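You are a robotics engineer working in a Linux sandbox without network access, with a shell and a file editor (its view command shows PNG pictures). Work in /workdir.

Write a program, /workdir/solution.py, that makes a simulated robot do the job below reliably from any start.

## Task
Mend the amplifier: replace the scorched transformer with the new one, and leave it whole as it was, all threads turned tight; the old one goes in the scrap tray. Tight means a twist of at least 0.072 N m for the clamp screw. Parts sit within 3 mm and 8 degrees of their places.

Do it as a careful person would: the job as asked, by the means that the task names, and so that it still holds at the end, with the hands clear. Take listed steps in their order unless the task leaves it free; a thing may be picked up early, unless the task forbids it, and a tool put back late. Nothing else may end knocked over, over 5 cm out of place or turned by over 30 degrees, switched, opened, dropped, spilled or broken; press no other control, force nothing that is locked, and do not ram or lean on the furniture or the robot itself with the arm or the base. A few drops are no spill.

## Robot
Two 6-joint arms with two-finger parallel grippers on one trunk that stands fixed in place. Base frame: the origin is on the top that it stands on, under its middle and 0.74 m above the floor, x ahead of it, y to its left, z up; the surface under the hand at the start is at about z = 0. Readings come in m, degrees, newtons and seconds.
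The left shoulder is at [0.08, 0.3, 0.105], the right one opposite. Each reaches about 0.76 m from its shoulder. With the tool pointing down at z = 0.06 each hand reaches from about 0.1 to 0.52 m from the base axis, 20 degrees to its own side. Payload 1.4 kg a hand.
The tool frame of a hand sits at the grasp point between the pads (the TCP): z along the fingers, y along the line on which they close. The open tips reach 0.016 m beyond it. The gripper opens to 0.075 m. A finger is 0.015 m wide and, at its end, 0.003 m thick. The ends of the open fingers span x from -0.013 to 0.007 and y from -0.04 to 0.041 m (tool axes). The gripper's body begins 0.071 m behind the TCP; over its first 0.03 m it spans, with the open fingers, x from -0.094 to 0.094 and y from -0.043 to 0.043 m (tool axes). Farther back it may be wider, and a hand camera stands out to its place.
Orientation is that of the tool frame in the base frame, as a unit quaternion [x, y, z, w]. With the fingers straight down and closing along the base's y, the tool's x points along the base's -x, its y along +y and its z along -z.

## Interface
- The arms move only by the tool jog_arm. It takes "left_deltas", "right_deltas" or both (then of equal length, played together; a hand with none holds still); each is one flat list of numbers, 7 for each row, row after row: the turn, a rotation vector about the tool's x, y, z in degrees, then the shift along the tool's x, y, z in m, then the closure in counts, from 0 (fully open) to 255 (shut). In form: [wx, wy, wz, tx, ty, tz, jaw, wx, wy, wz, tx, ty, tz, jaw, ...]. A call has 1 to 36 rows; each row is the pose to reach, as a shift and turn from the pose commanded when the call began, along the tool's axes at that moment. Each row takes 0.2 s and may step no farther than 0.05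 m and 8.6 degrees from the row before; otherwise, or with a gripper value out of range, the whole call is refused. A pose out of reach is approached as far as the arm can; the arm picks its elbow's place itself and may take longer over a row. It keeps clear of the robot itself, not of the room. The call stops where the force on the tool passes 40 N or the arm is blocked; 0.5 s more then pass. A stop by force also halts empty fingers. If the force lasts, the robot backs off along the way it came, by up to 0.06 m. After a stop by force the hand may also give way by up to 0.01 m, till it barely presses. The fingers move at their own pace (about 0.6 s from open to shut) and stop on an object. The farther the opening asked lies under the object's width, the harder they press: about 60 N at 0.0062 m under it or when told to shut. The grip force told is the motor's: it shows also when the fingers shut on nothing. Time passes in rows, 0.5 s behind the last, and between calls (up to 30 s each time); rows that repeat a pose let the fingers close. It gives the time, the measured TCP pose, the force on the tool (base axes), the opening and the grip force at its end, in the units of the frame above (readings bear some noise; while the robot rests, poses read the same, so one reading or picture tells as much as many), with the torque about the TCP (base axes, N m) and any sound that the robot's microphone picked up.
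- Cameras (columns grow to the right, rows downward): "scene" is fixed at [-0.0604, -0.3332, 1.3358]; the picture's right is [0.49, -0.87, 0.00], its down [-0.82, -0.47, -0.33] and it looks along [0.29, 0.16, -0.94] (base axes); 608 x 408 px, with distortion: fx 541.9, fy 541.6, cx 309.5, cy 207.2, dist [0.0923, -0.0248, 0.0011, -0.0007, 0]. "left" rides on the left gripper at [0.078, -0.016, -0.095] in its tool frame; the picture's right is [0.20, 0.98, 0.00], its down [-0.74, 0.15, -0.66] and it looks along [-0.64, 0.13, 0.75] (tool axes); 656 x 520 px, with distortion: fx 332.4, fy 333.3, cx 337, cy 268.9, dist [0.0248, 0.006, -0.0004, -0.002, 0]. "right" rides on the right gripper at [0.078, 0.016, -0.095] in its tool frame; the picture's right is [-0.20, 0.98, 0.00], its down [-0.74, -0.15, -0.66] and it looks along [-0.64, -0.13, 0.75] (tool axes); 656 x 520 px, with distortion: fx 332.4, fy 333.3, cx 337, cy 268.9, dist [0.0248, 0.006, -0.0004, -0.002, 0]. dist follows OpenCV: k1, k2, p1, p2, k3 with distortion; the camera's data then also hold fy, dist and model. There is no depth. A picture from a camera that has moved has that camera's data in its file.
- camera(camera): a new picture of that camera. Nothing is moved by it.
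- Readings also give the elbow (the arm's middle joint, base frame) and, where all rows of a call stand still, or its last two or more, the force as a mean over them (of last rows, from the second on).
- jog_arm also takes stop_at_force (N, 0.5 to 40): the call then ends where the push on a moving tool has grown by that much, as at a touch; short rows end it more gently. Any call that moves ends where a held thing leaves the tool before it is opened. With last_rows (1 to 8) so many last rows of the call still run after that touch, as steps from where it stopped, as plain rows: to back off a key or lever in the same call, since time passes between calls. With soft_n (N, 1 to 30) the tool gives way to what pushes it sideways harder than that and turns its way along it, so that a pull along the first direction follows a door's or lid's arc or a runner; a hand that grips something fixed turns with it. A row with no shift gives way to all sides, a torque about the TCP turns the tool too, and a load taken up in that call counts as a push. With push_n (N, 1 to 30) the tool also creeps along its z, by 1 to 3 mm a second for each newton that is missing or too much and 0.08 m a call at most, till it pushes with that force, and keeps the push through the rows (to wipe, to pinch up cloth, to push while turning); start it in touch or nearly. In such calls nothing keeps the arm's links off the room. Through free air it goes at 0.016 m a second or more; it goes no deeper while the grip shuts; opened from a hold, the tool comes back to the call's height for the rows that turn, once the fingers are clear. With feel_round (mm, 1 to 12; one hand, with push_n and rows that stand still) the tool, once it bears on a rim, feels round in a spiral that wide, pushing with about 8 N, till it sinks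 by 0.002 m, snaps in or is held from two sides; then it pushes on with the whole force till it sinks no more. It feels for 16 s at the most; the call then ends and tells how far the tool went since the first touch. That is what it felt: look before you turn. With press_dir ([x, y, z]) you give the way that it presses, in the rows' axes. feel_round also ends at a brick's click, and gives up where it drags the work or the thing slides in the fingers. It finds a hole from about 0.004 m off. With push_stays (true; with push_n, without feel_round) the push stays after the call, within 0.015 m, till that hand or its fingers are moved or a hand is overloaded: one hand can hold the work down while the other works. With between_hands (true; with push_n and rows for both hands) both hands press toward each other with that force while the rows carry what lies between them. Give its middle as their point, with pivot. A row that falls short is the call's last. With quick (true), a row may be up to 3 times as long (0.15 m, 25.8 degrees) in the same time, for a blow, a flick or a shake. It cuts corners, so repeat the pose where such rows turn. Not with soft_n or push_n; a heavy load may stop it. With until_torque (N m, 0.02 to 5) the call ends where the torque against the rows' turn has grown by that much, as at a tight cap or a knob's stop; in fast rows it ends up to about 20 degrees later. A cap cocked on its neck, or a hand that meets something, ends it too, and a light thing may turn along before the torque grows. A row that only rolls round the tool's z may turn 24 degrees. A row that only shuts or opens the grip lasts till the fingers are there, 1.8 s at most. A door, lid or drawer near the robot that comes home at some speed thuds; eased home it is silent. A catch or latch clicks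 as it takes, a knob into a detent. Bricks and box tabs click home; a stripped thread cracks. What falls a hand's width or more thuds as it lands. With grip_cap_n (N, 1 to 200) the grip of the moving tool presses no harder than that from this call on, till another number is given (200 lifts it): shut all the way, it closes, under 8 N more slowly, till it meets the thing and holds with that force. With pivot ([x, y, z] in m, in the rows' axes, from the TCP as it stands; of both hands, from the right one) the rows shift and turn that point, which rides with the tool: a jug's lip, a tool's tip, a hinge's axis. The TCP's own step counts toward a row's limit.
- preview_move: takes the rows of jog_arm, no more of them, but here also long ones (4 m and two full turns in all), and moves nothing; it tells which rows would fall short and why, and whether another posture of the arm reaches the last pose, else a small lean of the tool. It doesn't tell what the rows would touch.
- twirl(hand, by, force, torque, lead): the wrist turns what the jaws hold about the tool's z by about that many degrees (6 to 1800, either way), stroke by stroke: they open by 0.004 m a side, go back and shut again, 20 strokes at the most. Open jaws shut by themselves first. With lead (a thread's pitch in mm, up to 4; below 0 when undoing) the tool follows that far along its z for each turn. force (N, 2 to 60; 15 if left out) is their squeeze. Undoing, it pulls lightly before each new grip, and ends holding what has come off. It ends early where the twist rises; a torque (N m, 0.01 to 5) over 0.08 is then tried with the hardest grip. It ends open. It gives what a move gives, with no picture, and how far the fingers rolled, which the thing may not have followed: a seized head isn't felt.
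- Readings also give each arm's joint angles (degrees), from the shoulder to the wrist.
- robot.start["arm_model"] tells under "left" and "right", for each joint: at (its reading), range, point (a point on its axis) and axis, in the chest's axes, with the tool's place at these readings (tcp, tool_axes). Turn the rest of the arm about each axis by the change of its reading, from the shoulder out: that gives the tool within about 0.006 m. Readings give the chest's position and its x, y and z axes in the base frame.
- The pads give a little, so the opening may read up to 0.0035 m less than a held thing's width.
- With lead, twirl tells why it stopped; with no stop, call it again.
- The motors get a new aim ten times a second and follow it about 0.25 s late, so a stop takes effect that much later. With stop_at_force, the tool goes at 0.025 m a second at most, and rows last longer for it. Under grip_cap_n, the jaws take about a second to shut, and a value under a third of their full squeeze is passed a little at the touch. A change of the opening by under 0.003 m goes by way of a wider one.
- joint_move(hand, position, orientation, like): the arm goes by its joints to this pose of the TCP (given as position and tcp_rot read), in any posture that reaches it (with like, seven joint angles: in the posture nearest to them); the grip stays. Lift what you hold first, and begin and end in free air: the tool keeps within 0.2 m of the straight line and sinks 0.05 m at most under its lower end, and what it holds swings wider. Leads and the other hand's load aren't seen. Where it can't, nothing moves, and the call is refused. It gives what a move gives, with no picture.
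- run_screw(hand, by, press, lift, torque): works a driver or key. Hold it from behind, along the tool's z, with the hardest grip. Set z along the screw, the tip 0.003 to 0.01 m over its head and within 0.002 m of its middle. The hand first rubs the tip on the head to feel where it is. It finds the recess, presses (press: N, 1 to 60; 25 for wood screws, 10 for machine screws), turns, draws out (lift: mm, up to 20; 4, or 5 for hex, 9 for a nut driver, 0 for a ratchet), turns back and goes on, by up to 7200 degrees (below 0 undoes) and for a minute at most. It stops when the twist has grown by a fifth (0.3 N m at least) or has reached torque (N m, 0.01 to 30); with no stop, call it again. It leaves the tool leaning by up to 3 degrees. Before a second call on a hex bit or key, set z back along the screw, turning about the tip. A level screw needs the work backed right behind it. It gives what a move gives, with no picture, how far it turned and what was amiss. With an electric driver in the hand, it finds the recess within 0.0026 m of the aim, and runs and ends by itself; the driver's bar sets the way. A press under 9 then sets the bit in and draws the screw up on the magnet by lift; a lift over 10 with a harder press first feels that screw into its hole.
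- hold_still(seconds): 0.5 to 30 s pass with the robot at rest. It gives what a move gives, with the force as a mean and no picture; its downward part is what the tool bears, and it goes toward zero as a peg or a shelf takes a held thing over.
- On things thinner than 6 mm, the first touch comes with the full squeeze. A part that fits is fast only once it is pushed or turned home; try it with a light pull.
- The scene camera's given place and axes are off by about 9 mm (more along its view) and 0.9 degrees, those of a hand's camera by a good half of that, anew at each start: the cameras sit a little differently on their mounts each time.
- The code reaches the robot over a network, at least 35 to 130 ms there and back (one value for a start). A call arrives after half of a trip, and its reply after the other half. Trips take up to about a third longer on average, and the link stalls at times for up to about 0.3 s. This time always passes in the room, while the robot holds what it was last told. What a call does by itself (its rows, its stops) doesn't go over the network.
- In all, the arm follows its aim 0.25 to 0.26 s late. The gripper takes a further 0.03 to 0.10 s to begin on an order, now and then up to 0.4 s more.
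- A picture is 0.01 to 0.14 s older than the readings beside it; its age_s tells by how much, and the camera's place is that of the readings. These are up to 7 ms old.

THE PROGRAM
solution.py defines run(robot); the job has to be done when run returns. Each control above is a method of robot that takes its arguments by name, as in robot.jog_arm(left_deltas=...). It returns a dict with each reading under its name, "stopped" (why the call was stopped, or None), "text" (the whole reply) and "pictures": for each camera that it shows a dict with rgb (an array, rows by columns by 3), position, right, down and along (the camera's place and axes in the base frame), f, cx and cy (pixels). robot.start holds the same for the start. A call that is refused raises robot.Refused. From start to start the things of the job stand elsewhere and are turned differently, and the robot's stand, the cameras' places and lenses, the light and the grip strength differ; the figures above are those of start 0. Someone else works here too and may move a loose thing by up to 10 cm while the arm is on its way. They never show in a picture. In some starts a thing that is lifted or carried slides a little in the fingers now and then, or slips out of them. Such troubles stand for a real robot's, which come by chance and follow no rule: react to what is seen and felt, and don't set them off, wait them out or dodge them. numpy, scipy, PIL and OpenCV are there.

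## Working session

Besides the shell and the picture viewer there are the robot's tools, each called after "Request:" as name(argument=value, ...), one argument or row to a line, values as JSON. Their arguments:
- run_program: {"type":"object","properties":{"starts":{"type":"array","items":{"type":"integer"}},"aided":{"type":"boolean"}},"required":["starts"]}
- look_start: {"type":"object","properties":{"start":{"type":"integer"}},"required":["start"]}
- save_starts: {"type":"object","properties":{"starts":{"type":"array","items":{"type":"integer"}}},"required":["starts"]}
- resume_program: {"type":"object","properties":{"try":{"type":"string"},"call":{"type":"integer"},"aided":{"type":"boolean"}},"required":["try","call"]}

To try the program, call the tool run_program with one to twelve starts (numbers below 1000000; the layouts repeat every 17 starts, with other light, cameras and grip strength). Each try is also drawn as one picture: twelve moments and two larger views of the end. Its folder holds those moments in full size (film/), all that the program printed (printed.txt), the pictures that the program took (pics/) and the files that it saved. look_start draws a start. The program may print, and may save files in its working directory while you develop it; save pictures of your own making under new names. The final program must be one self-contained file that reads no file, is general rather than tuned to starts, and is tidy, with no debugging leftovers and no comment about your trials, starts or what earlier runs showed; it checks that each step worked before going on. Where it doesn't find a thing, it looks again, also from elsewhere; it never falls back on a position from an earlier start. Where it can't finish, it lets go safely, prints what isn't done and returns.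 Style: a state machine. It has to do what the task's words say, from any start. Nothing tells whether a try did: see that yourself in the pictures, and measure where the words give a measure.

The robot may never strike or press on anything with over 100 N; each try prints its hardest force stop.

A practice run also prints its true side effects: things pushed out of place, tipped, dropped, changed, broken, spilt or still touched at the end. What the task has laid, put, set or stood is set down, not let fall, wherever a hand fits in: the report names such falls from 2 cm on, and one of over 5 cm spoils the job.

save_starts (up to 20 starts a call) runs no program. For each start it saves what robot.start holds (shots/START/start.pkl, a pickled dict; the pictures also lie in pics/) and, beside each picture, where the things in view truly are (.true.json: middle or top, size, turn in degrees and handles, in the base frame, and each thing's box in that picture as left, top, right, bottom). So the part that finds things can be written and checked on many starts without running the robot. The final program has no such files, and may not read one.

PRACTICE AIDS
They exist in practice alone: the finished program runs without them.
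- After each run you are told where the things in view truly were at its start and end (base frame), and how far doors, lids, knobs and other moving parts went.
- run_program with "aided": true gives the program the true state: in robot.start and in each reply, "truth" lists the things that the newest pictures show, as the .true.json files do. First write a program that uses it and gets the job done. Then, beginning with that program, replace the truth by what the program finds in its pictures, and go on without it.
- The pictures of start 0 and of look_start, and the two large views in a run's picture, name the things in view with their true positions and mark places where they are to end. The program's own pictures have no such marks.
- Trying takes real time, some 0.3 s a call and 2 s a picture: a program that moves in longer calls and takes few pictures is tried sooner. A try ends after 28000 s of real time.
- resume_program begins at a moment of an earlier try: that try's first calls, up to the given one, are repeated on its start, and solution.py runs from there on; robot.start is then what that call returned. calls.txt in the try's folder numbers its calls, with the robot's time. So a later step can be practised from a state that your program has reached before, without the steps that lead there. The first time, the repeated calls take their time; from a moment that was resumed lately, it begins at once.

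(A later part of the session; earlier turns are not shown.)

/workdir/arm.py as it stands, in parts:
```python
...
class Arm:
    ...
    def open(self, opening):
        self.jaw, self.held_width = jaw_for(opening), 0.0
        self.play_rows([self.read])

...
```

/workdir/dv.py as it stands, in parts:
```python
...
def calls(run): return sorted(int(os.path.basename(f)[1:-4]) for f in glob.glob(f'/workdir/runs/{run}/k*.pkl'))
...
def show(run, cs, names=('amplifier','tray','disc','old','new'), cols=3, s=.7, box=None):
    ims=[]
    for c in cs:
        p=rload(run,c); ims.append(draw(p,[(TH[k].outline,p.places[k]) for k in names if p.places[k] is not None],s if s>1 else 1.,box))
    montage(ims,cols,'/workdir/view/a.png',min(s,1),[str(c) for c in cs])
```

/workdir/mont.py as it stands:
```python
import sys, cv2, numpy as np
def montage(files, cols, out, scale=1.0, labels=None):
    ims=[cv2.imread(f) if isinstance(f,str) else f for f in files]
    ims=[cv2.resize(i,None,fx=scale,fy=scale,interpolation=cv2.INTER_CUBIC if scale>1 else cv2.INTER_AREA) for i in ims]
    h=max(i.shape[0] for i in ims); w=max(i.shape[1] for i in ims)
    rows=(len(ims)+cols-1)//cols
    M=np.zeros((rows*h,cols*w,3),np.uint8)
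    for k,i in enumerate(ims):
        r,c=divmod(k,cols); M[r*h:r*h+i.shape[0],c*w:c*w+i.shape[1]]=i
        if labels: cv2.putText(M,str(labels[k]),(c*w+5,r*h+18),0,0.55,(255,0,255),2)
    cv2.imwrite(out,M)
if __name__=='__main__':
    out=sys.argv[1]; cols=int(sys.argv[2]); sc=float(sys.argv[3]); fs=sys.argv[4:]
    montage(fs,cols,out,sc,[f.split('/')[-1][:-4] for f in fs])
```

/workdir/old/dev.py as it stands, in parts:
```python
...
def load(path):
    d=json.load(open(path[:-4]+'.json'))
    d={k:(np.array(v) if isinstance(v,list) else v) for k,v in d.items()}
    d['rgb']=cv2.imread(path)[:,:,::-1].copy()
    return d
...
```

```bash
cd /workdir && ls runs/016_start9 | head -30; ./sec 016_start9 SURVEY LOOSEN 170 | head -70
```

```text
calls.txt
film
film.png
job_0.pkl
job_111.pkl
job_122.pkl
job_132.pkl
job_145.pkl
job_157.pkl
job_174.pkl
job_18.pkl
job_186.pkl
job_199.pkl
job_213.pkl
k003.pkl
k005.pkl
k007.pkl
k009.pkl
k011.pkl
k012.pkl
k015.pkl
k017.pkl
k021.pkl
k023.pkl
k025.pkl
k027.pkl
k032.pkl
k034.pkl
k036.pkl
k038.pkl
== SURVEY call 0 15:33:14
 1 t2 rows 1 F [0.3 1. 0.6] Tz 0.05 w 75.0 0.2 
mount True [80.2 23.2 -93.3]
 2 t4 rows 6 F [2.2 0 1.4] Tz 0.04 w 75.0 0.0 
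 L3 tip [159.4 -112.7 130.4] SEARCH amp 221/285 [368.2 -84.4 -1.4 1.3 -87.3] | SEARCH scr - | SEARCH new 102/112 [207.1 -118.4 -0.7 1.2 9.8] TRUE [216. -119. 15.] 0 8.0
 4 t8 rows 10 F [-2.1 -2.9 -1.4] Tz 0.01 w 75.0 0.0 
 L5 tip [-71.2 -115.6 133.1] amp 67/91 [9.5 2.2 0 3. 0.4 -0.5] | SEARCH scr 103/121 [306.6 152.1 -5.6 1.7 -70.3]
 6 t11 rows 8 F [-5.4 -3.1 -3.6] Tz 0.06 w 75.0 0.1 
 L7 tip [0.9 4. 114.7] amp 217/303 [-2.5 1.6 -1.1 -0.3 0.3 0.3]
 8 t14 rows 10 F [4.9 4.6 1.4] Tz -0.02 w 75.0 0.1 
 L9 tip [-0.4 -1.2 102.8] amp 134/177 [-0.3 0.4 0.3 0.3 0.2 -0.1]
 10 t16 rows 6 F [-5.7 -3.5 -2.3] Tz 0.03 w 75.0 0.1 
 L11 tip [-0.8 0.6 83.2] amp 115/180 [-1.2 -0.5 -0.5 0 0.1 -0.]
 L12 tip [-0.8 0.7 83.2] amp 116/180 [-0.1 0 0 0 0 -0.] | cla 64/64 [0.4 0 -0.4 -0.1 -0.9 -0.] TRUE [368. -83. 53.] 0 -89.0
 13 t17 rows 1 F [1. 1.5 0.4] Tz -0.01 w 30.6 0.0 
 14 t19 rows 3 s15 F [-1.5 -1.1 -1.1] Tz 0.02 w 30.6 0.2 
 L15 tip [0.8 -0.8 67.9] amp 103/148 [0.1 0.2 0 0 0 0.1]
 16 t22 rows 9 s15 F [0. 0.2 5.9] Tz 0.0 w 30.6 0.1 
 L17 tip [0.1 0.3 59.8] amp 98/142 [-0.1 0.1 -0.3 0.1 0 -0.1]
 18 t22 rows 1 F [-2.6 -2.6 -0.6] Tz 0.0 w 30.6 0.1 
TIP 16.89 offsets [0.1 0.2 0.1 0.1 -1.5 1.2]
```

```bash
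cd /workdir && ./sec 016_start9 LIFT_DISC TIGHTEN 230; grep STROKE runs/016_start9/log.txt
```

```text
== LIFT_DISC call 111 15:37:54
grasp (135, 0)
 112 t167 rows 12 F [3.3 2.4 1.1] Tz 0.11 w 17.9 0.0 
 113 t168 rows 1 F [0.3 0.3 0.3] Tz 0.0 w 63.4 0.1 
 L114 tip [1.6 0.6 86.8] amp 112/169 [-0.6 1.2 -0.2 0.5 0.2 0.] | cla 64/64 [-0.5 0.4 0.4 0 0.2 0.] TRUE [368. -83. 53.] 0 -91.0
 115 t169 rows 3 s15 F [0. -0.4 0.2] Tz 0.04 w 63.4 0.0 
 L116 tip [0.8 0.1 79.2] amp 101/155 [0 -0.4 -0.1 0.1 0.1 -0.] | cla 64/64 [-0.2 0 0.2 -0.1 0 -0.] TRUE [368. -83. 53.] 0 -91.0
 117 t171 rows 5 s15 F [0.4 -0.3 1.5] Tz -0.01 w 63.4 0.0 
 L118 tip [0. 0.3 52.9] amp 88/131 [0. 0.2 -0.3 0.3 0 0.] | cla 64/64 [0 -0.1 -0.1 0.5 -0.1 0.] TRUE [368. -83. 53.] 0 -91.0
 119 t173 rows 1 {'grip_cap_n': 25} F [0.1 0.2 0.5] Tz 0.02 w 46.9 21.5 
 L120 tip [-0.6 0.1 52.5] amp 85/126 [0.2 -0.2 0 0.1 0 0.1] HELD 58/64 in [0.9 -0.1 8.7] at [0.1 -0.6 60.7 0.4 -0.] TRUE [368. -83. 53.] 0 -91.0
 121 t175 rows 5 s15 F [3.3 2.9 0.1] Tz 0.0 w 46.9 21.5 
 L122 tip [-1.4 0.8 65.3] amp 94/138 [-0.2 0 0.3 0.1 0 -0.] HELD 58/64 in [1. -0.1 8.6] at [-0.7 0 73.6 0.4 -0.3] TRUE [369. -82. 66.] 0 -91.0
== PARK_DISC call 122 15:38:10
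 123 t176 rows 1 F [-0.5 0.1 -2.7] Tz 0.02 w 46.9 21.9 
 124 t177 rows 3 F [0.8 1.4 -0.7] Tz -0.02 w 46.9 22.4 
 L125 tip [-63.2 -41.4 85.6] amp 45/70 [0.4 -0.1 0.1 -0.1 -0.1 -0.2] HELD 42/64 in [0.2 -0.6 10.] at [-62.6 -41.2 92.5 0.9 0.2] TRUE [325. -21. 86.] 0 -91.0
 126 t180 rows 6 s15 F [-0.7 -0.3 1.] Tz -0.02 w 46.9 22.0 
 L127 tip [-62.5 -42.4 50.6] amp - HELD 55/64 in [1. 0 8.6] at [-61.8 -43.1 58.9 0.5 0.1] TRUE [325. -22. 51.] 1 -91.0
 128 t182 rows 5 s15 F [2.7 2. 7.] Tz 0.02 w 46.9 21.6 
 L129 tip [-62.8 -42.2 28.4] amp - HELD 49/64 in [1. 0 8.5] at [-62.2 -42.9 36.8 0.3 0.1] TRUE [326. -22. 29.] 0 -91.0
 130 t184 rows 1 F [0.1 0.2 -0.4] Tz -0.01 w 59.0 0.0 
 131 t185 rows 4 F [1.8 1.2 -0.5] Tz 0.01 w 59.0 0.0 
 L132 tip [-62.8 -42.2 54.] amp - | cla 62/64 [1.5 0.9 -1.7 0.1 -1.2 -0.] TRUE [326. -22. 29.] 0 -91.0
== LIFT_OLD call 132 15:38:29
 133 t187 rows 2 F [-4.1 -3.5 -3.] Tz 0.02 w 59.0 0.0 
 134 t188 rows 4 F [2.2 2.1 1.2] Tz -0.02 w 59.0 0.0 
 L135 tip [27.2 -42.3 133.1] amp 245/323 [-0.2 2.1 0.1 0.4 0 0.3] | sco 104/106 [0.1 0.6 0.3 0.3 0.2 0.4] TRUE [369. -93. 37.] 0 -89.0
grasp (165, 21)
 136 t190 rows 7 F [4.9 1.6 1.5] Tz -0.05 w 59.0 0.0 
 137 t191 rows 1 F [-0.3 0 -0.3] Tz -0.02 w 74.0 0.1 
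 L138 tip [-5.8 2.3 86.6] amp 86/118 [-1.2 -1.2 -0.6 0.2 0.5 0.] | sco 94/106 [0.3 0 0.4 0 0 0.2] TRUE [369. -93. 37.] 0 -89.0
 139 t193 rows 4 s15 F [-0.4 0.7 0.3] Tz -0.01 w 74.0 0.1 
 L140 tip [-5.2 1.3 65.] amp 90/118 [-0.1 -0.3 0 0.1 0.3 -0.] | sco 98/105 [0 -0.3 0.2 -0.5 0 -0.4] TRUE [369. -93. 37.] 0 -89.0
 141 t196 rows 6 s15 F [-1.3 -0.5 1.3] Tz 0.02 w 74.0 0.0 
 L142 tip [-5.9 1.8 30.7] amp 95/113 [-0.5 -0.3 0 0.2 0.2 -0.] | sco 83/98 [-0.1 -0.4 0 -0.3 0.3 -0.] TRUE [369. -93. 37.] 0 -89.0
 143 t198 rows 1 {'grip_cap_n': 40} F [-0.9 -1. 0.1] Tz -0.01 w 57.5 33.9 
 L144 tip [-5.8 1.8 29.] amp 72/94 [-0.6 0.4 0 0.2 0.1 0.] HELD 83/103 in [8.6 -0.2 20.] at [0.9 0.1 23. 0.6 -0.] TRUE [369. -93. 37.] 0 -89.0
 145 t200 rows 8 F [0.2 -0.2 -5.1] Tz 0.01 w 57.5 34.5 
== SCRAP_OLD call 145 15:38:51
 146 t201 rows 2 F [-0.5 0.4 -5.3] Tz 0.02 w 57.5 34.5 
 147 t203 rows 7 F [-0.4 -1.2 -6.3] Tz 0.06 w 57.5 34.8 
 L148 tip [-134.6 -110.2 134.6] amp - | scr 56/70 [1.5 3.6 2.4 2.2 -0.3 0.6] HELD 81/103 in [8.6 -0.3 20.] at [-128.4 -113.4 128.5 0.5 -15.4] TRUE [249. 35. 140.] 0 -104.0
spot [-15. -28. 4. 0 0.] 1
 149 t208 rows 5 F [-4.7 -9.1 -6.1] Tz -0.07 w 57.5 34.4 
 L150 tip [-244.5 -81.4 88.1] amp - | scr 59/59 [-11.6 -8.4 4.6 -1.3 -1.2 -0.8] HELD 67/103 in [8.8 -0.3 19.9] at [-237.6 -80.7 81.8 1.9 17.6] TRUE [286. 145. 94.] 2 -71.0
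 151 t211 rows 7 s15 F [3.1 6.5 -2.1] Tz 0.03 w 57.5 34.5 
 L152 tip [-239.7 -98.4 42.9] amp - | scr 57/57 [-1.1 1. 0.8 0.1 -0.1 0.3] HELD 67/103 in [8.6 -0.2 20.1] at [-233. -97.9 36.6 1.3 18.8] TRUE [270. 139. 48.] 1 -70.0
 153 t214 rows 6 s15 F [3.5 5.6 1.7] Tz 0.03 w 57.5 34.9 
 L154 tip [-239.4 -97.7 13.8] amp - HELD 57/103 in [8.6 -0.2 20.1] at [-232.7 -97.2 7.6 0.7 17.7] TRUE [271. 139. 19.] 1 -71.0
 155 t215 rows 1 F [2.5 4.3 -0.4] Tz 0.01 w 69.5 0.0 
 156 t216 rows 4 F [0.8 -0.1 -0.1] Tz 0.03 w 69.5 0.1 
 L157 tip [-243.5 -95.8 52.2] amp - | sco 73/106 [-0.5 0.4 -1.5 -0.5 0.6 0.3] TRUE [270. 138. 19.] 0 -71.0
== LIFT_NEW call 157 15:39:26
 158 t218 rows 2 F [-3.7 -6.4 -2.5] Tz 0.04 w 69.5 0.1 
 159 t221 rows 12 F [0.4 3.5 0.7] Tz 0.05 w 69.5 0.0 
 L160 tip [75. -196.4 131.7] amp 172/248 [0.6 2.9 1.6 0.6 0.1 0.1] | new 114/132 [0.2 2. 1.5 -2.6 1.2 -0.9] TRUE [216. -119. 15.] 0 8.0
grasp (150, 0)
grasp (150, 0)
 161 t225 rows 16 F [0.7 0.4 0.4] Tz -0.04 w 69.5 0.0 
 162 t226 rows 1 F [0.2 0.7 0.3] Tz 0.01 w 73.4 0.0 
 L163 tip [35.2 -160.6 86.] amp - | new 92/122 [-2.3 1.1 -0.3 2.2 0.1 -7.] TRUE [216. -119. 15.] 0 8.0
 164 t229 rows 7 s15 F [-1.3 0.2 0.9] Tz 0.01 w 73.4 0.1 
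 L165 tip [33.9 -162.5 41.8] amp - | new 100/121 [0.8 0 1.6 0.9 -0.5 3.3] TRUE [216. -119. 15.] 0 8.0
 166 t230 rows 2 s15 F [1.1 1.9 0.5] Tz 0.0 w 73.4 0.0 
 L167 tip [33.5 -162.7 41.8] amp - | new 101/122 [0 -0.2 0 -0.3 -0.2 -0.4] TRUE [216. -119. 15.] 0 8.0
 168 t233 rows 6 s15 F [-0.3 -0.4 0.8] Tz -0.02 w 73.4 0.0 
 L169 tip [34.7 -163.4 8.9] amp - | new 92/114 [0.2 -0.6 0.3 -0.3 0.1 3.8] TRUE [216. -119. 15.] 0 8.0
 170 t234 rows 2 s15 F [0.5 1.1 -0.3] Tz -0.02 w 73.4 0.1 
 L171 tip [33.6 -162.4 8.8] amp - | new 98/118 [-0.1 0.4 0 -0.2 0.3 0.5] TRUE [216. -119. 15.] 0 8.0
 172 t236 rows 1 {'grip_cap_n': 40} F [0.2 0.6 0.3] Tz 0.0 w 57.8 35.1 
 L173 tip [34.3 -162.8 8.5] amp - HELD 90/122 in [0.2 -0.3 23.] at [34.1 -162.5 2.4 0.1 97.] TRUE [216. -119. 15.] 0 8.0
 174 t239 rows 8 F [1.2 -0.2 -5.1] Tz 0.03 w 57.8 34.9 
== SEAT_NEW call 174 15:40:03
 175 t240 rows 3 F [-0.1 -0.8 -4.8] Tz -0.01 w 57.8 35.5 
 176 t244 rows 14 F [-5.5 -3.8 -5.1] Tz 0.01 w 57.8 35.2 
 L177 tip [-1.6 3.7 86.8] amp 103/152 [0.3 -0.5 0 0.2 0 0.1] HELD 104/122 in [-0.3 -0.5 23.3] at [-1.7 4.4 80.4 2.4 0.1] TRUE [372. -91. 94.] 1 -89.0
 178 t246 rows 5 s15 F [0. 0.1 -2.4] Tz -0.01 w 57.8 34.8 
 L179 tip [-0.3 0.2 60.5] amp 108/146 [-1.1 0 0.4 0.2 0.2 0.1] HELD 95/122 in [-0.3 -0.4 23.2] at [-0.2 0.7 54.1 0.1 -0.2] TRUE [369. -92. 68.] 1 -90.0
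 180 t247 rows 4 s15 F [0.4 0.6 -2.6] Tz -0.01 w 57.8 34.5 
 L181 tip [0. -0.3 41.4] amp 96/126 [-0.4 -0.3 0.1 0 0.3 0.] HELD 91/122 in [-0.3 -0.4 23.2] at [0.1 0.1 35.1 0.2 -0.] TRUE [369. -92. 49.] 1 -90.0
 182 t250 rows 10 s15 F [3.9 3.7 6.5] Tz 0.01 w 57.8 34.4 
 L183 tip [0.3 -0.4 29.1] amp 94/113 [0.2 -0.5 -0.3 0.2 0.3 -0.1] HELD 90/121 in [-0.7 -0.2 23.2] at [0 0.1 22.7 1. 0.2] TRUE [368. -93. 37.] 0 -90.0
 184 t252 rows 1 F [-0.3 0 -0.1] Tz 0.0 w 69.9 0.0 
 185 t254 rows 4 F [-0.2 -1.1 -2.6] Tz -0.03 w 69.9 0.0 
 L186 tip [2.7 -2.9 64.4] amp 118/159 [0.3 0.4 -0.3 0.2 0.1 -0.1] | new 98/121 [0.2 0.3 -0.4 0.6 0.1 0.1] TRUE [368. -93. 37.] 0 -90.0
== RETAKE_DISC call 186 15:40:35
grasp (135, 0)
 187 t255 rows 2 F [-0.7 -0.8 -1.6] Tz -0.04 w 69.9 0.0 
 188 t256 rows 3 F [2.2 1.4 1.4] Tz 0.04 w 69.9 0.0 
 189 t257 rows 1 F [-2.4 -2.8 -1.3] Tz 0.02 w 62.7 0.0 
 L190 tip [-63.4 -40.8 84.8] amp 73/103 [-1.2 -0.5 2.1 0.5 -0.1 -0.1] | cla 64/64 [3.2 0 -3.2 0.4 0.2 0.] TRUE [326. -22. 29.] 0 -91.0
 191 t260 rows 6 s15 F [-0.2 0.5 0.8] Tz -0.05 w 62.7 0.0 
 L192 tip [-64. -37.8 50.1] amp - | cla 61/64 [-1.9 0 1.6 0.3 0.2 0.] TRUE [326. -22. 29.] 0 -91.0
 193 t262 rows 4 s15 F [0.9 1.1 0.3] Tz 0.01 w 62.7 0.0 
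 L194 tip [-62.3 -39.9 27.2] amp - | cla 54/64 [-1.7 -0.8 1.8 -0.3 -0.2 -0.] TRUE [326. -22. 29.] 0 -91.0
 195 t263 rows 2 s15 F [1.9 2. -0.8] Tz 0.0 w 62.7 0.1 
 L196 tip [-62.4 -41.1 27.3] amp - | cla 54/64 [-0.4 0.1 0.7 0 0.3 0.] TRUE [326. -22. 29.] 0 -91.0
 197 t265 rows 1 {'grip_cap_n': 25} F [0.3 0 0.] Tz -0.01 w 46.9 22.0 
 L198 tip [-62.9 -41.7 28.] amp - HELD 54/64 in [-0.2 0 7.6] at [-62.8 -41.8 37.3 0.8 0.1] TRUE [327. -21. 30.] 0 -91.0
 199 t267 rows 5 F [0.7 0.6 -0.6] Tz 0.0 w 46.9 21.8 
== SEAT_DISC call 199 15:40:58
 200 t268 rows 2 F [-2.6 -3.5 -3.] Tz 0.05 w 46.9 22.5 
 201 t269 rows 3 F [4.3 4. 0.6] Tz -0.02 w 46.9 21.9 
 L202 tip [0.5 0.7 85.3] amp 106/159 [-0.4 1.7 0 0.3 0 0.3] HELD 58/64 in [0. -0.1 7.4] at [0.6 0.7 94.8 0.3 -0.4] TRUE [370. -83. 87.] 1 -91.0
 203 t270 rows 4 s15 F [2.2 1.9 0.1] Tz 0.0 w 46.9 22.3 
 L204 tip [-0.5 -0.4 68.] amp 97/142 [-0.2 -0.5 -0.4 0.1 0.1 -0.1] HELD 55/64 in [-0.1 -0.2 7.7] at [-0.5 -0.2 77.2 0.3 -0.1] TRUE [368. -82. 70.] 0 -91.0
 205 t272 rows 3 s15 F [0.8 -0.2 0.8] Tz 0.01 w 46.9 22.5 
 L206 tip [-0.6 -0.7 61.4] amp 94/134 [0.1 -0.2 0.1 0.1 0 0.] HELD 59/64 in [-0.3 -0.3 7.9] at [-0.6 -0.2 70.3 0 0.] TRUE [368. -82. 63.] 1 -91.0
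 207 t274 rows 9 s15 F [3.4 3.3 8.4] Tz -0.01 w 46.9 22.3 
 L208 tip [0.1 -0.7 52.1] amp 86/126 [0.1 -0.1 -1. 0.2 0.1 -0.1] HELD 54/64 in [0.2 0.1 6.8] at [0.2 -0.9 62.2 2.8 0.] TRUE [368. -83. 54.] 3 -91.0
 209 t292 rows 2 {'feel_round': 4.0, 'push_n': 12} F [0 1.4 9.1] Tz -0.03 w 46.9 22.2 
 L210 tip [0.5 -1.2 52.3] amp 90/126 [0.1 -0.2 -0.8 0 0.2 0.1] HELD 56/64 in [-0.4 -0.2 7.6] at [0.5 -0.9 61.6 2.4 1.1] TRUE [368. -83. 55.] 2 -90.0
 211 t294 rows 1 F [-0.1 0.1 0.2] Tz 0.02 w 59.0 0.1 
 212 t295 rows 4 F [5.5 4. 0.6] Tz 0.03 w 59.0 0.1 
 L213 tip [0.5 0 76.4] amp 102/151 [0.6 0.8 1. 0.3 -0.1 0.1] | cla 64/64 [0.8 0.5 -2.3 -1.5 0.4 -0.] TRUE [368. -83. 53.] 0 -90.0
STROKE 1 0.04 [(0.052, 92.0)]
STROKE 1 0.12 [(0.053, -86.0)]
STROKE 1 0.06 [(0.053, 95.0)]
STROKE 1 0.05 [(0.054, -84.0)]
STROKE 1 0.03 [(0.054, 97.0)]
STROKE 1 0.06 [(0.054, -83.0)]
STROKE 1 0.05 [(0.055, 97.0)]
STROKE 1 0.05 [(0.055, -82.0)]
STROKE 1 0.06 [(0.056, 99.0)]
STROKE 1 0.05 [(0.056, -80.0)]
STROKE 1 -0.02 [(0.056, 103.0)]
STROKE -1 0.08 [(0.056, -71.0)]
STROKE -1 0.07 [(0.055, 109.0)]
STROKE -1 0.04 [(0.055, -70.0)]
STROKE -1 0.08 [(0.054, 110.0)]
STROKE -1 0.03 [(0.054, -69.0)]
STROKE -1 0.06 [(0.054, 111.0)]
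STROKE -1 0.09 [(0.053, -69.0)]
STROKE -1 0.05 [(0.053, 111.0)]
STROKE -1 0.06 [(0.052, -69.0)]
STROKE -1 0.05 [(0.052, 110.0)]
STROKE -1 0.08 [(0.052, 30.0)]
STROKE -1 0.25 [(0.052, 22.0)]
STROKE -1 -0.03 [(0.052, 20.0)]
STROKE -1 0.23 [(0.052, 17.0)]
STROKE -1 0.18 [(0.052, 15.0)]
```

View /workdir/runs/016_start9/film.png

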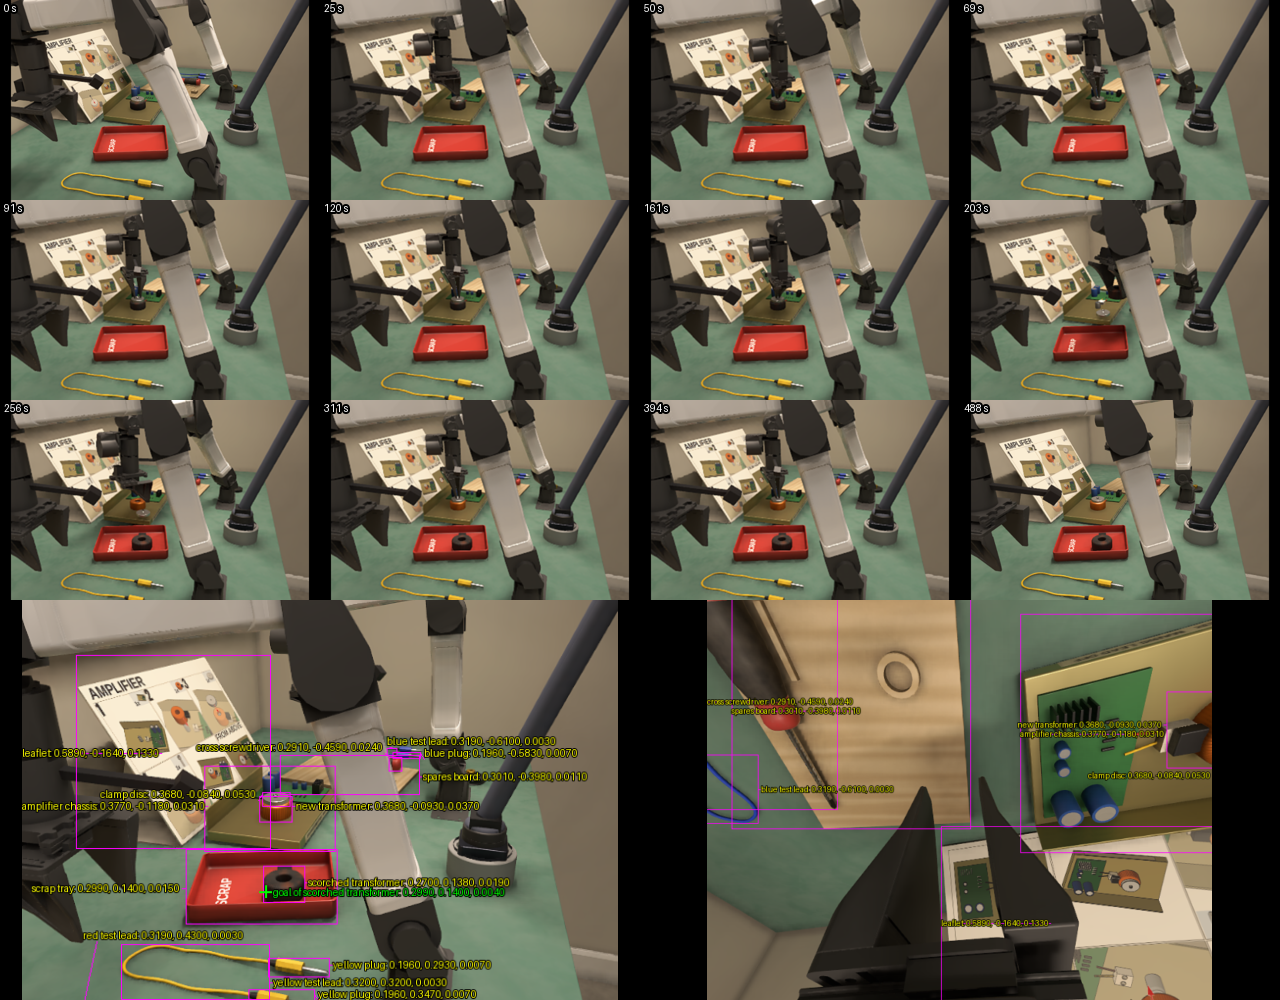

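```bash
cd /workdir && ./sec 016_start4 LIFT_OLD XXX 230 | head -60; python3 - <<'E'
from dv import *
for c in calls('016_start1'):
    d=pickle.load(open(f'runs/016_start1/k{c:03d}.pkl','rb'))
    t=[t for t in d['truth'] or [] if t['name']=='clamp disc']
    if t: print(c,t[0]['yaw'],end='; ')
E
grep == runs/016_start1/log.txt
```

```text
== LIFT_OLD call 126 15:38:08
 127 t171 rows 2 F [-1.2 -0.7 -1.7] Tz -0.02 w 58.8 0.0 
 128 t172 rows 6 F [-0.6 -0.6 -2.1] Tz 0.03 w 58.8 0.1 
 L129 tip [6.3 -49.4 135.3] amp 237/261 [-0.1 0.2 -0.2 -0.2 -0.1 0.1] | sco 106/110 [0.5 0.1 -0.3 -0.4 -0.8 -0.3] TRUE [244. -61. 37.] 0 -43.0
grasp (165, 21)
 130 t176 rows 11 F [-3.2 -1.7 -1.5] Tz -0.05 w 58.8 0.0 
 131 t176 rows 1 F [0.8 1.8 0.3] Tz 0.01 w 74.0 0.0 
 L132 tip [-7. 1.2 85.2] amp 107/114 [1.1 -1.2 0.1 0 -0.3 0.] | sco 93/106 [-0.7 -0.1 0.8 0.8 0.9 0.8] TRUE [244. -61. 37.] 0 -43.0
 133 t178 rows 4 s15 F [-0.4 0.1 0.7] Tz -0.01 w 74.0 0.1 
 L134 tip [-5.9 2.3 65.] amp 102/112 [0. -0.5 0 0. -0.1 -0.1] | sco 93/106 [0.1 -0.1 0.1 -0.1 -0.2 -0.1] TRUE [244. -61. 37.] 0 -43.0
 135 t181 rows 6 s15 F [0.5 -0.4 1.8] Tz -0.01 w 74.0 0.0 
 L136 tip [-5.7 1.9 30.7] amp 93/110 [-0.7 -0.7 0.4 0 -0.2 0.1] | sco 89/100 [0. 0 0 -0.2 -0.1 -0.4] TRUE [244. -61. 37.] 0 -43.0
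 137 t182 rows 1 {'grip_cap_n': 40} F [-0.8 -1.2 -0.2] Tz 0.02 w 57.3 37.7 
 L138 tip [-5.7 1.3 30.7] amp 69/88 [1.2 -0.2 1.2 -0.3 -0.4 0.1] HELD 85/104 in [9. -0.3 21.4] at [0.9 0 23.1 0.7 -0.2] TRUE [244. -61. 37.] 0 -43.0
 139 t184 rows 8 F [0.7 1. -4.8] Tz 0.0 w 57.3 37.3 
== SCRAP_OLD call 139 15:38:28
 140 t185 rows 2 F [-0.8 -1.1 -5.2] Tz 0.01 w 57.3 37.2 
 141 t188 rows 10 F [-1.7 -3.5 -5.2] Tz 0.04 w 57.3 38.3 
 L142 tip [-43.2 94.8 134.] amp 73/73 [-0.4 -0.4 0.5 0.1 -0.2 -0.1] | scr - | SEARCH scr - HELD 87/104 in [9. -0.3 21.5] at [-41.5 88.4 126.3 0.3 -63.4] TRUE [266. 30. 140.] 0 -106.0
 143 t192 rows 12 F [1.5 0.6 -1.2] Tz 0.0 w 57.3 37.9 
 L144 tip [146.3 -112.7 133.] amp 236/278 [0.1 -1.3 -0.4 -0.3 0 0.2] | scr - | SEARCH scr - HELD 92/104 in [9. -0.4 21.5] at [143.2 -118.4 125.3 0.6 -107.] TRUE [253. -244. 139.] 1 -150.0
 145 t195 rows 10 F [0.2 1.6 -4.5] Tz -0.03 w 57.3 37.9 
 L146 tip [-21.6 52.3 133.7] amp 127/147 [0. -0.7 0.8 0 0 -0.1] | scr 59/62 [1.2 -0.8 0.4 0.4 -0.5 -1.8] HELD 86/104 in [8.8 -0.3 21.6] at [-20.1 46. 126. 0.3 -65.6] TRUE [252. -16. 140.] 0 -109.0
!! TROUBLE the tray is out of reach ['scrap_old:892', 'f:1248', 'choose_tray_spot:1049']
== SCRAP_OLD call 146 15:38:50
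 147 t200 rows 2 F [-2. -4.1 -6.1] Tz 0.01 w 57.3 37.5 
 L148 tip [-43.7 98.6 133.7] amp 69/69 [-0.6 0.6 0.2 0.3 -0.1 0.] | scr - | SEARCH scr - HELD 89/104 in [9. -0.3 21.4] at [-42. 92.2 126. 0.1 -63.9] TRUE [268. 33. 140.] 1 -107.0
 149 t204 rows 12 F [1.3 0.8 -0.8] Tz -0.05 w 57.3 37.9 
 L150 tip [149. -113.8 134.] amp 238/278 [0.7 -1.5 -0.6 -0.3 0 -0.] | scr - | SEARCH scr - HELD 92/104 in [8.9 -0.4 21.5] at [145.9 -119.6 126.3 0.6 -106.7] TRUE [254. -246. 140.] 1 -150.0
 151 t207 rows 10 F [-2. -1.6 -6.3] Tz -0.03 w 57.3 37.6 
 L152 tip [-22.5 50.7 134.6] amp 128/148 [0.8 -1.4 0.4 -0.1 0 -0.2] | scr 57/62 [0. -0.8 -0.1 0 0 -0.1] HELD 86/104 in [8.9 -0.3 21.6] at [-20.9 44.3 126.9 0.7 -65.4] TRUE [250. -17. 141.] 0 -109.0
!! TROUBLE the tray is out of reach ['scrap_old:892', 'f:1248', 'choose_tray_spot:1049']
== SCRAP_OLD call 152 15:39:18
 153 t212 rows 2 F [-1.5 -2.3 -3.4] Tz -0.05 w 57.3 38.3 
 L154 tip [-41.6 100.2 134.] amp 67/67 [-0.5 1. -0.1 0.4 -0.1 -0.] | scr - | SEARCH scr 55/59 [355.2 226.3 -6.3 8.5 -11.7] HELD 88/104 in [9. -0.3 21.5] at [-39.9 93.9 126.3 0.5 -64.] TRUE [270. 32. 140.] 1 -107.0
!! TROUBLE the tray is out of reach ['scrap_old:892', 'f:1248', 'choose_tray_spot:1049']
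== SCRAP_OLD call 154 15:39:32
 155 t218 rows 1 F [-1.7 -5.2 -6.8] Tz 0.02 w 57.3 37.1 
 L156 tip [-65.4 93.1 135.3] amp 57/57 [0.5 -0.3 0.3 0.2 -0.2 -0.1] | scr - | SEARCH scr - HELD 88/104 in [9. -0.3 21.5] at [-63.4 86.8 127.6 0.4 -60.8] TRUE [249. 43. 141.] 0 -104.0
 157 t222 rows 13 F [2.8 -0.8 -0.4] Tz 0.05 w 57.3 37.4 
 L158 tip [147.6 -112.8 131.6] amp 235/276 [-0.3 -1.6 -1. -0.5 0 0.1] | scr - | SEARCH scr - HELD 91/104 in [9. -0.4 21.4] at [144.4 -118.6 123.9 0.9 -107.] TRUE [254. -245. 137.] 1 -150.0
 159 t225 rows 10 F [0.9 2.7 -1.4] Tz -0.03 w 57.3 37.4 
 L160 tip [-20.7 49.3 135.6] amp 129/150 [0.9 -0.8 0.5 0.1 -0.1 -0.3] | scr 53/57 [1.2 -3.1 -0.1 0.2 1.1 -1.8] HELD 86/104 in [8.8 -0.3 21.6] at [-19.2 43. 127.9 0.6 -65.4] TRUE [250. -18. 142.] 0 -108.0
!! TROUBLE the tray is out of reach ['scrap_old:892', 'f:1248', 'choose_tray_spot:1049']
 161 t232 rows 10 F [-0.9 -0.8 -3.8] Tz -0.03 w 57.3 37.3 
 L162 tip [-6.3 5.6 84.4] amp 66/80 [0.9 -0.4 0.3 -0.3 -0.1 -0.1] HELD 91/104 in [9. -0.4 21.4] at [0.2 4.4 76.8 0.8 -0.4] TRUE [247. -58. 91.] 1 -43.0
 163 t234 rows 6 s15 F [-0.2 0 -2.8] Tz 0.02 w 57.3 37.9 
 L164 tip [-6.5 2.8 51.8] amp 58/81 [-0.4 -1.1 0.1 -0.1 -0.1 -0.] HELD 82/104 in [8.9 -0.3 21.5] at [-0.1 1.6 44.2 0.1 0.4] TRUE [245. -59. 58.] 1 -43.0
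 165 t236 rows 4 s15 F [0.6 -0.2 4.1] Tz 0.02 w 57.3 37.3 
 L166 tip [-10.7 -1.4 23.3] amp 66/84 [5.8 -2.2 9.1 -3.4 -1. 0.9] HELD 86/104 in [9.1 -0.3 21.3] at [-4.4 -2.7 15.4 2.6 -0.9] TRUE [244. -61. 37.] 0 -43.0
 167 t237 rows 2 s15 F [-1.3 -1.7 -4.2] Tz 0.01 w 57.3 37.8 
 L168 tip [-8.2 -0.7 28.5] amp 67/87 [-4. 1.9 -4.7 1.8 0.3 -0.5] HELD 79/104 in [9.1 -0.3 21.2] at [-1.6 -2.1 20.9 0.6 -0.4] TRUE [244. -61. 41.] 2 -43.0
 169 t238 rows 1 F [-1.2 -2.1 -1.7] Tz 0.01 w 69.6 0.2 
 170 t239 rows 4 F [-1.8 -2. -1.2] Tz -0.03 w 69.6 0.0 
 L171 tip [-6.7 2.1 72.7] amp 102/112 [-2.3 0.4 -3.5 1.2 0.6 -0.6] | sco 92/106 [1.6 -0.4 1.6 0.9 0.2 0.4] TRUE [244. -61. 37.] 0 -43.0
 172 t240 rows 1 F [0 -0.2 -0.2] Tz -0.01 w 75.1 0.1 
 173 t241 rows 1 F [-0.1 -0.2 -1.] Tz 0.03 w 75.1 0.0 
 174 t245 rows 18 F [-1.9 0.2 -2.] Tz 0.07 w 75.1 0.0 
3 -86.0; 5 -86.0; 7 -86.0; 9 -86.0; 11 -86.0; 12 -86.0; 15 -86.0; 17 -86.0; 21 -86.0; 23 -86.0; 25 -86.0; 27 -86.0; 32 -90.0; 34 -90.0; 39 -90.0; 41 -90.0; 46 -92.0; 48 -92.0; 53 -92.0; 55 -92.0; 57 -92.0; 62 -93.0; 64 -93.0; 69 -93.0; 71 -93.0; 76 -97.0; 78 -97.0; 83 -97.0; 85 -97.0; 90 -98.0; 92 -98.0; 97 -101.0; 99 -101.0; 106 -101.0; 108 -101.0; 110 -101.0; 112 -101.0; 114 -101.0; 117 -101.0; 119 -101.0; 121 -101.0; 124 -101.0; 127 -101.0; 130 -101.0; 132 -101.0; 134 -101.0; 136 -101.0; 140 -101.0; 142 -101.0; 144 -101.0; 146 -101.0; 148 -101.0; 150 -101.0; 152 -101.0; 154 -101.0; 156 -101.0; 158 -101.0; 160 -101.0; 162 -101.0; 165 -101.0; 168 -101.0; 171 -101.0; 173 -101.0; 175 -101.0; 177 -101.0; 181 -101.0; 184 -101.0; 186 -101.0; 188 -101.0; 190 -101.0; 192 -101.0; 196 -101.0; 198 -101.0; 200 -101.0; 202 -101.0; 204 -101.0; 207 -101.0; 211 -101.0; 213 -101.0; 215 -101.0; 217 -101.0; 221 -101.0; 223 -101.0; 225 -101.0; 227 -101.0; 229 -101.0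; 231 -101.0; 233 -101.0; 235 -101.0; 238 -100.0; 241 -100.0; 243 -100.0; 245 -100.0; 247 -100.0; 252 -100.0; 254 -100.0; 259 -100.0; 261 -100.0; 266 -100.0; 268 -100.0; 273 -98.0; 275 -98.0; 280 -98.0; 282 -98.0; 284 -98.0; 289 -99.0; 291 -99.0; 296 -99.0; 298 -99.0; 303 -99.0; 305 -99.0; 310 -99.0; 312 -99.0; 317 -99.0; 319 -99.0; 324 -99.0; 326 -99.0; 328 -99.0; 333 -99.0; == SURVEY call 0 15:33:13
== LOOSEN call 18 15:33:48
== LIFT_DISC call 103 15:38:09
== PARK_DISC call 114 15:38:25
== LIFT_OLD call 124 15:38:41
== SCRAP_OLD call 137 15:39:04
== SCRAP_OLD call 142 15:39:23
== SCRAP_OLD call 146 15:39:42
== SCRAP_OLD call 150 15:39:58
== LIFT_NEW call 165 15:40:39
== SEAT_NEW call 178 15:41:08
== SEAT_NEW call 179 15:41:11
== LIFT_NEW call 179 15:41:11
== SEAT_NEW call 193 15:41:37
== RETAKE_DISC call 207 15:42:10
== SEAT_DISC call 218 15:42:30
== TIGHTEN call 238 15:43:08
```

```bash
cd /workdir && python3 - <<'E'
from dv import *
show('016_start4',[164,166,168,142,146,154],cols=3,s=.8)
E
```

```text
(no output)
```

View /workdir/view/a.png

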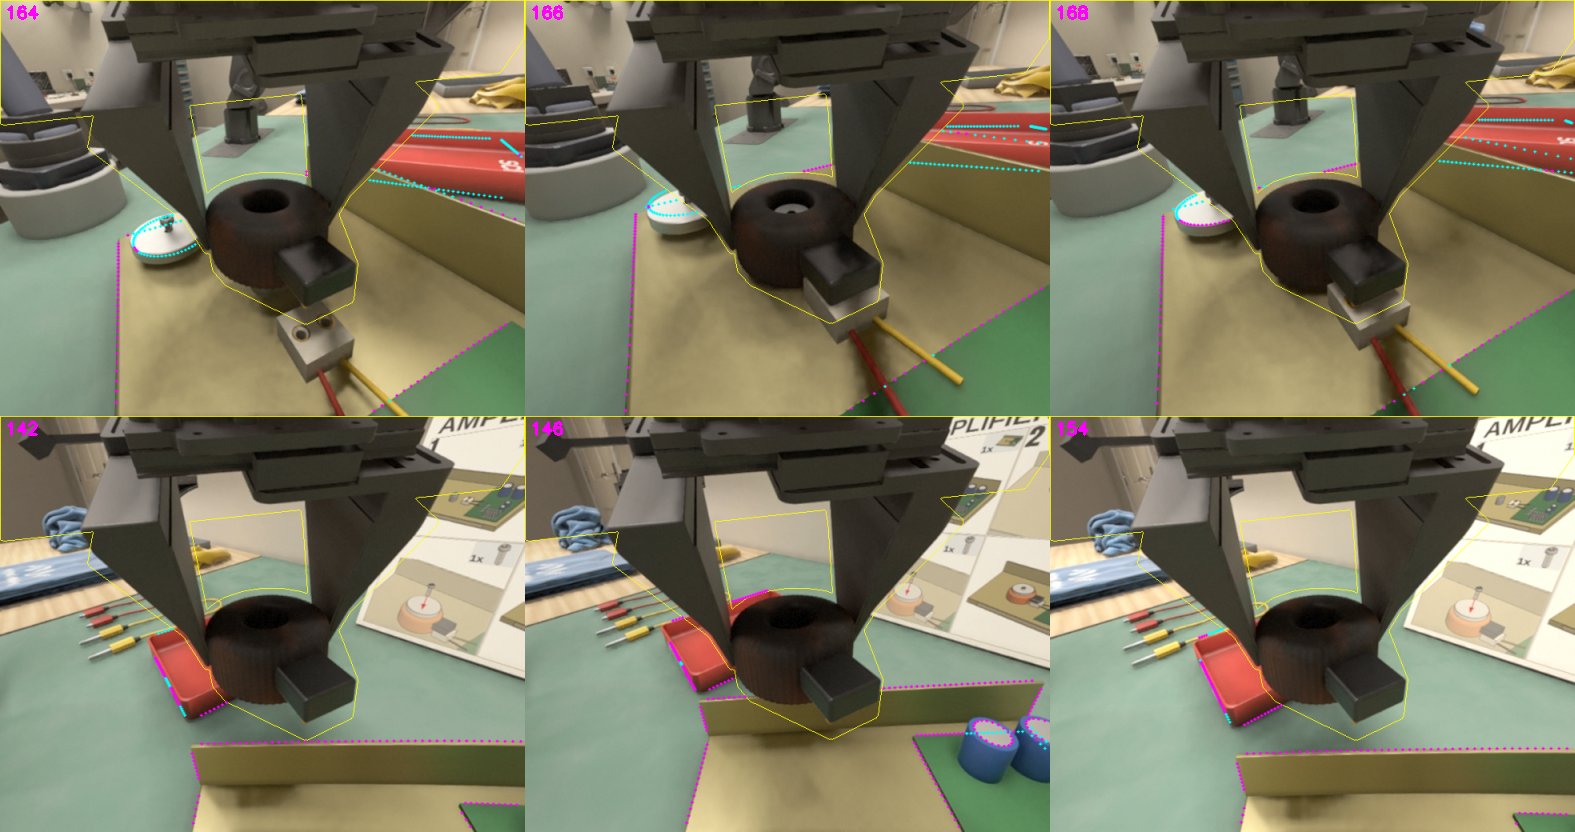

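```bash
cd /workdir && ./sec 016_start9 TIGHTEN XXX 150 | sed -n '70,150p'; grep -n "left the" runs/016_start1/log.txt
```

```text
 L275 tip [-0.5 0.1 61.2] amp 111/141 [-0.6 -0.7 -0.8 0 0.3 -0.]
 276 t389 rows 1 {'grip_cap_n': 52} F [0.6 1.4 0.2] Tz 0.06 w 7.7 48.4 
 277 t394 rows 24 F [1.5 0.6 -0.4] Tz 0.05 w 7.7 48.7 
 278 t395 rows 1 F [-0.6 -0.1 -1.3] Tz 0.03 w 17.7 0.0 
STROKE -1 0.05 [(0.053, 111.0)]
 279 t397 rows 9 {'quick': True} F [4.1 2.9 1.4] Tz 0.01 w 17.7 0.0 
 L280 tip [0.7 -0.1 62.3] amp 112/141 [-0.6 0.3 0 0.2 0.3 0.]
 281 t398 rows 2 s15 F [-1.4 -0.9 -0.7] Tz 0.0 w 17.7 0.0 
 L282 tip [-0.5 0.9 61.6] amp 111/141 [-0.5 0.1 -0.5 0 0.3 -0.]
 283 t400 rows 2 s15 F [3.6 3.2 1.4] Tz -0.01 w 17.7 0.0 
 L284 tip [0.3 0 60.4] amp 111/140 [-0.1 -0.2 0.5 0 0.1 0.]
 285 t401 rows 1 {'grip_cap_n': 52} F [0.4 -0.2 0.1] Tz 0.0 w 7.7 47.5 
 286 t407 rows 24 F [4.5 3.4 1.4] Tz 0.06 w 7.7 48.0 
 287 t408 rows 1 F [-0.3 -0.1 -0.2] Tz 0.04 w 17.7 0.1 
STROKE -1 0.06 [(0.052, -69.0)]
 288 t410 rows 9 {'quick': True} F [1.8 0.1 -0.7] Tz -0.04 w 17.7 0.0 
 L289 tip [0.5 0.8 61.8] amp 111/143 [-0.9 0.3 0.3 0.1 0.3 0.]
 290 t412 rows 2 s15 F [-0.1 -1.6 -1.4] Tz 0.04 w 17.7 0.0 
 L291 tip [0.1 -0.7 61.3] amp 107/140 [-0.1 0.1 -0.4 0.1 0.1 0.]
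 292 t413 rows 1 {'grip_cap_n': 52} F [1.5 1.2 0.6] Tz 0.0 w 7.5 48.8 
 293 t418 rows 24 F [4. 2.4 2.1] Tz 0.05 w 7.5 48.2 
 294 t420 rows 1 F [0.4 0.1 0.1] Tz 0.0 w 18.4 0.0 
STROKE -1 0.05 [(0.052, 110.0)]
 295 t422 rows 9 {'quick': True} F [4.4 2.8 1.5] Tz -0.06 w 18.4 0.2 
 L296 tip [-0.8 -0.1 60.6] amp 109/140 [-0.8 0.5 0.4 0.2 0.3 0.]
 297 t424 rows 2 s15 F [-0.3 -0.4 0.5] Tz -0.04 w 18.4 0.3 
 L298 tip [-0.7 0 61.6] amp 107/140 [0.1 -0.4 -0.7 0.1 0.2 -0.1]
 299 t425 rows 2 s15 F [2. 2.4 -0.2] Tz -0.03 w 18.4 0.1 
 L300 tip [-0.3 -0.6 60.3] amp 111/140 [-0.2 -0.1 0.1 0.1 0.1 0.]
 301 t426 rows 1 {'grip_cap_n': 52} F [1.2 1.1 0.4] Tz 0.04 w 7.5 48.5 
 302 t432 rows 24 F [3.5 1.4 2.6] Tz 0.08 w 7.1 47.7 
 303 t432 rows 1 F [-0.6 -0.4 0.4] Tz 0.04 w 18.2 0.2 
STROKE -1 0.08 [(0.052, 30.0)]
 304 t435 rows 9 {'quick': True} F [-1.3 -2. -1.4] Tz 0.01 w 18.2 0.1 
 L305 tip [-1.4 -1. 62.3] amp 105/138 [-0.4 -0.4 -0.6 0.1 0.3 -0.1]
 306 t436 rows 2 s15 F [-0.4 1.1 0.5] Tz -0.01 w 18.2 0.2 
 L307 tip [-0.6 -0.6 60.8] amp 109/139 [-0.6 0.4 0.4 0.1 0.3 0.]
 308 t438 rows 1 {'grip_cap_n': 52} F [-1.8 -1.1 0.7] Tz 0.0 w 7.7 48.3 
 309 t443 rows 24 F [4.4 0 1.3] Tz 0.25 w 7.5 49.4 
 310 t444 rows 1 F [-2.4 -1.7 -0.6] Tz 0.07 w 18.4 0.1 
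STROKE -1 0.25 [(0.052, 22.0)]
 311 t447 rows 9 {'quick': True} F [4.2 4.2 2.5] Tz -0.08 w 18.4 0.0 
 L312 tip [0.2 -2.3 59.5] amp 104/138 [0.6 0 1.1 -0.5 0.6 0.5]
 313 t448 rows 2 s15 F [-2.1 -2.5 -1.9] Tz -0.04 w 18.4 0.0 
 L314 tip [-1.7 0.4 62.3] amp 106/139 [-1.1 0.1 -1.2 0.4 0.1 -0.3]
 315 t449 rows 2 s15 F [1.2 1.1 1.5] Tz 0.03 w 18.4 0.1 
 L316 tip [0.2 -0.3 59.9] amp 105/141 [-0.7 0.2 -0.3 0.4 0 -0.2]
 317 t450 rows 2 s15 F [-0.9 -1.3 -1.1] Tz 0.03 w 18.4 0.0 
 L318 tip [0. -0.1 60.9] amp 112/141 [-0.4 0.1 -0.8 0.3 0 -0.1]
 319 t452 rows 1 {'grip_cap_n': 52} F [-1.1 -0.9 0.2] Tz 0.01 w 7.5 49.0 
 320 t457 rows 24 F [-2.7 -2.2 -1.3] Tz -0.03 w 0.0 37.3 stopped in row 24 (right hand): the held thing left the tool; the commanded pose is now the m
 321 t458 rows 1 F [-3. -2.1 -0.9] Tz 0.03 w 18.0 0.1 
STROKE -1 -0.03 [(0.052, 20.0)]
 322 t461 rows 9 {'quick': True} F [-2.2 -2.4 -1.8] Tz 0.05 w 18.0 0.0 
 L323 tip [-1. -1.5 61.4] amp 110/139 [-0.5 -0.4 -0.3 0 0.3 -0.]
 324 t462 rows 2 s15 F [-1.2 -1.2 -0.2] Tz -0.01 w 18.0 0.1 
 L325 tip [-0.8 0.1 61.8] amp 110/140 [0.2 0.4 0 0.2 0.1 0.]
 326 t463 rows 2 s15 F [1.3 1.3 0.5] Tz -0.01 w 18.0 0.1 
 L327 tip [0. -0.7 60.2] amp 112/140 [-0.3 -0.2 0.1 0 0.2 0.]
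 328 t465 rows 1 {'grip_cap_n': 52} F [-0.3 0.8 0.7] Tz 0.05 w 7.7 47.5 
 329 t470 rows 24 F [6.2 2.5 2.1] Tz 0.23 w 7.3 50.1 
 330 t472 rows 1 F [0.1 -0.3 0.1] Tz 0.02 w 18.4 0.0 
STROKE -1 0.23 [(0.052, 17.0)]
 331 t474 rows 9 {'quick': True} F [-0.1 0.5 -0.2] Tz -0.02 w 18.4 0.1 
 L332 tip [-2.1 -1.9 61.3] amp 107/136 [-0.1 -0.4 -0.1 0.2 0.3 -0.1]
 333 t476 rows 2 s15 F [2.1 1.9 0.8] Tz -0.04 w 18.4 0.1 
 L334 tip [-0.6 -1.1 60.6] amp 111/139 [-0.7 0.1 0 0 0.2 0.1]
 335 t477 rows 1 {'grip_cap_n': 52} F [-1.1 -0.6 0.] Tz -0.02 w 7.3 49.8 
 336 t482 rows 24 F [3. 1.2 1.6] Tz 0.18 w 7.3 49.2 
 337 t483 rows 1 F [3. 1.2 0.7] Tz 0.05 w 18.4 0.0 
STROKE -1 0.18 [(0.052, 15.0)]
 338 t484 rows 2 F [-0.3 -0.8 -1.] Tz 0.01 w 18.4 0.0 
 L339 tip [1.1 -0.1 79.7] amp 144/203 [0.2 -0.3 -0.5 -0.4 -0.1 0.1] | cla 54/55 [-0.3 -0.9 0.3 0 0.3 0.] TRUE [368. -84. 53.] 0 -92.0
 340 t486 rows 1 F [-1.7 -0.9 -0.9] Tz 0.01 w 28.2 0.1 
 341 t488 rows 9 F [0.2 -0.5 -0.3] Tz -0.03 w 28.2 0.1 
214:  179 t262 rows 2  F [ 4.3 -1.1  1.4] Tz 0.05 w 18.4 0.1 stopped in row 2 (right hand): the held thing left the tool; the commanded pose is now the measured one
218:  180 t262 rows 5  F [-4.3  1.8 -0.4] Tz -0.02 w 0.0 23.4 stopped in row 1 (right hand): the held thing left the tool; the commanded pose is now the measured one
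```

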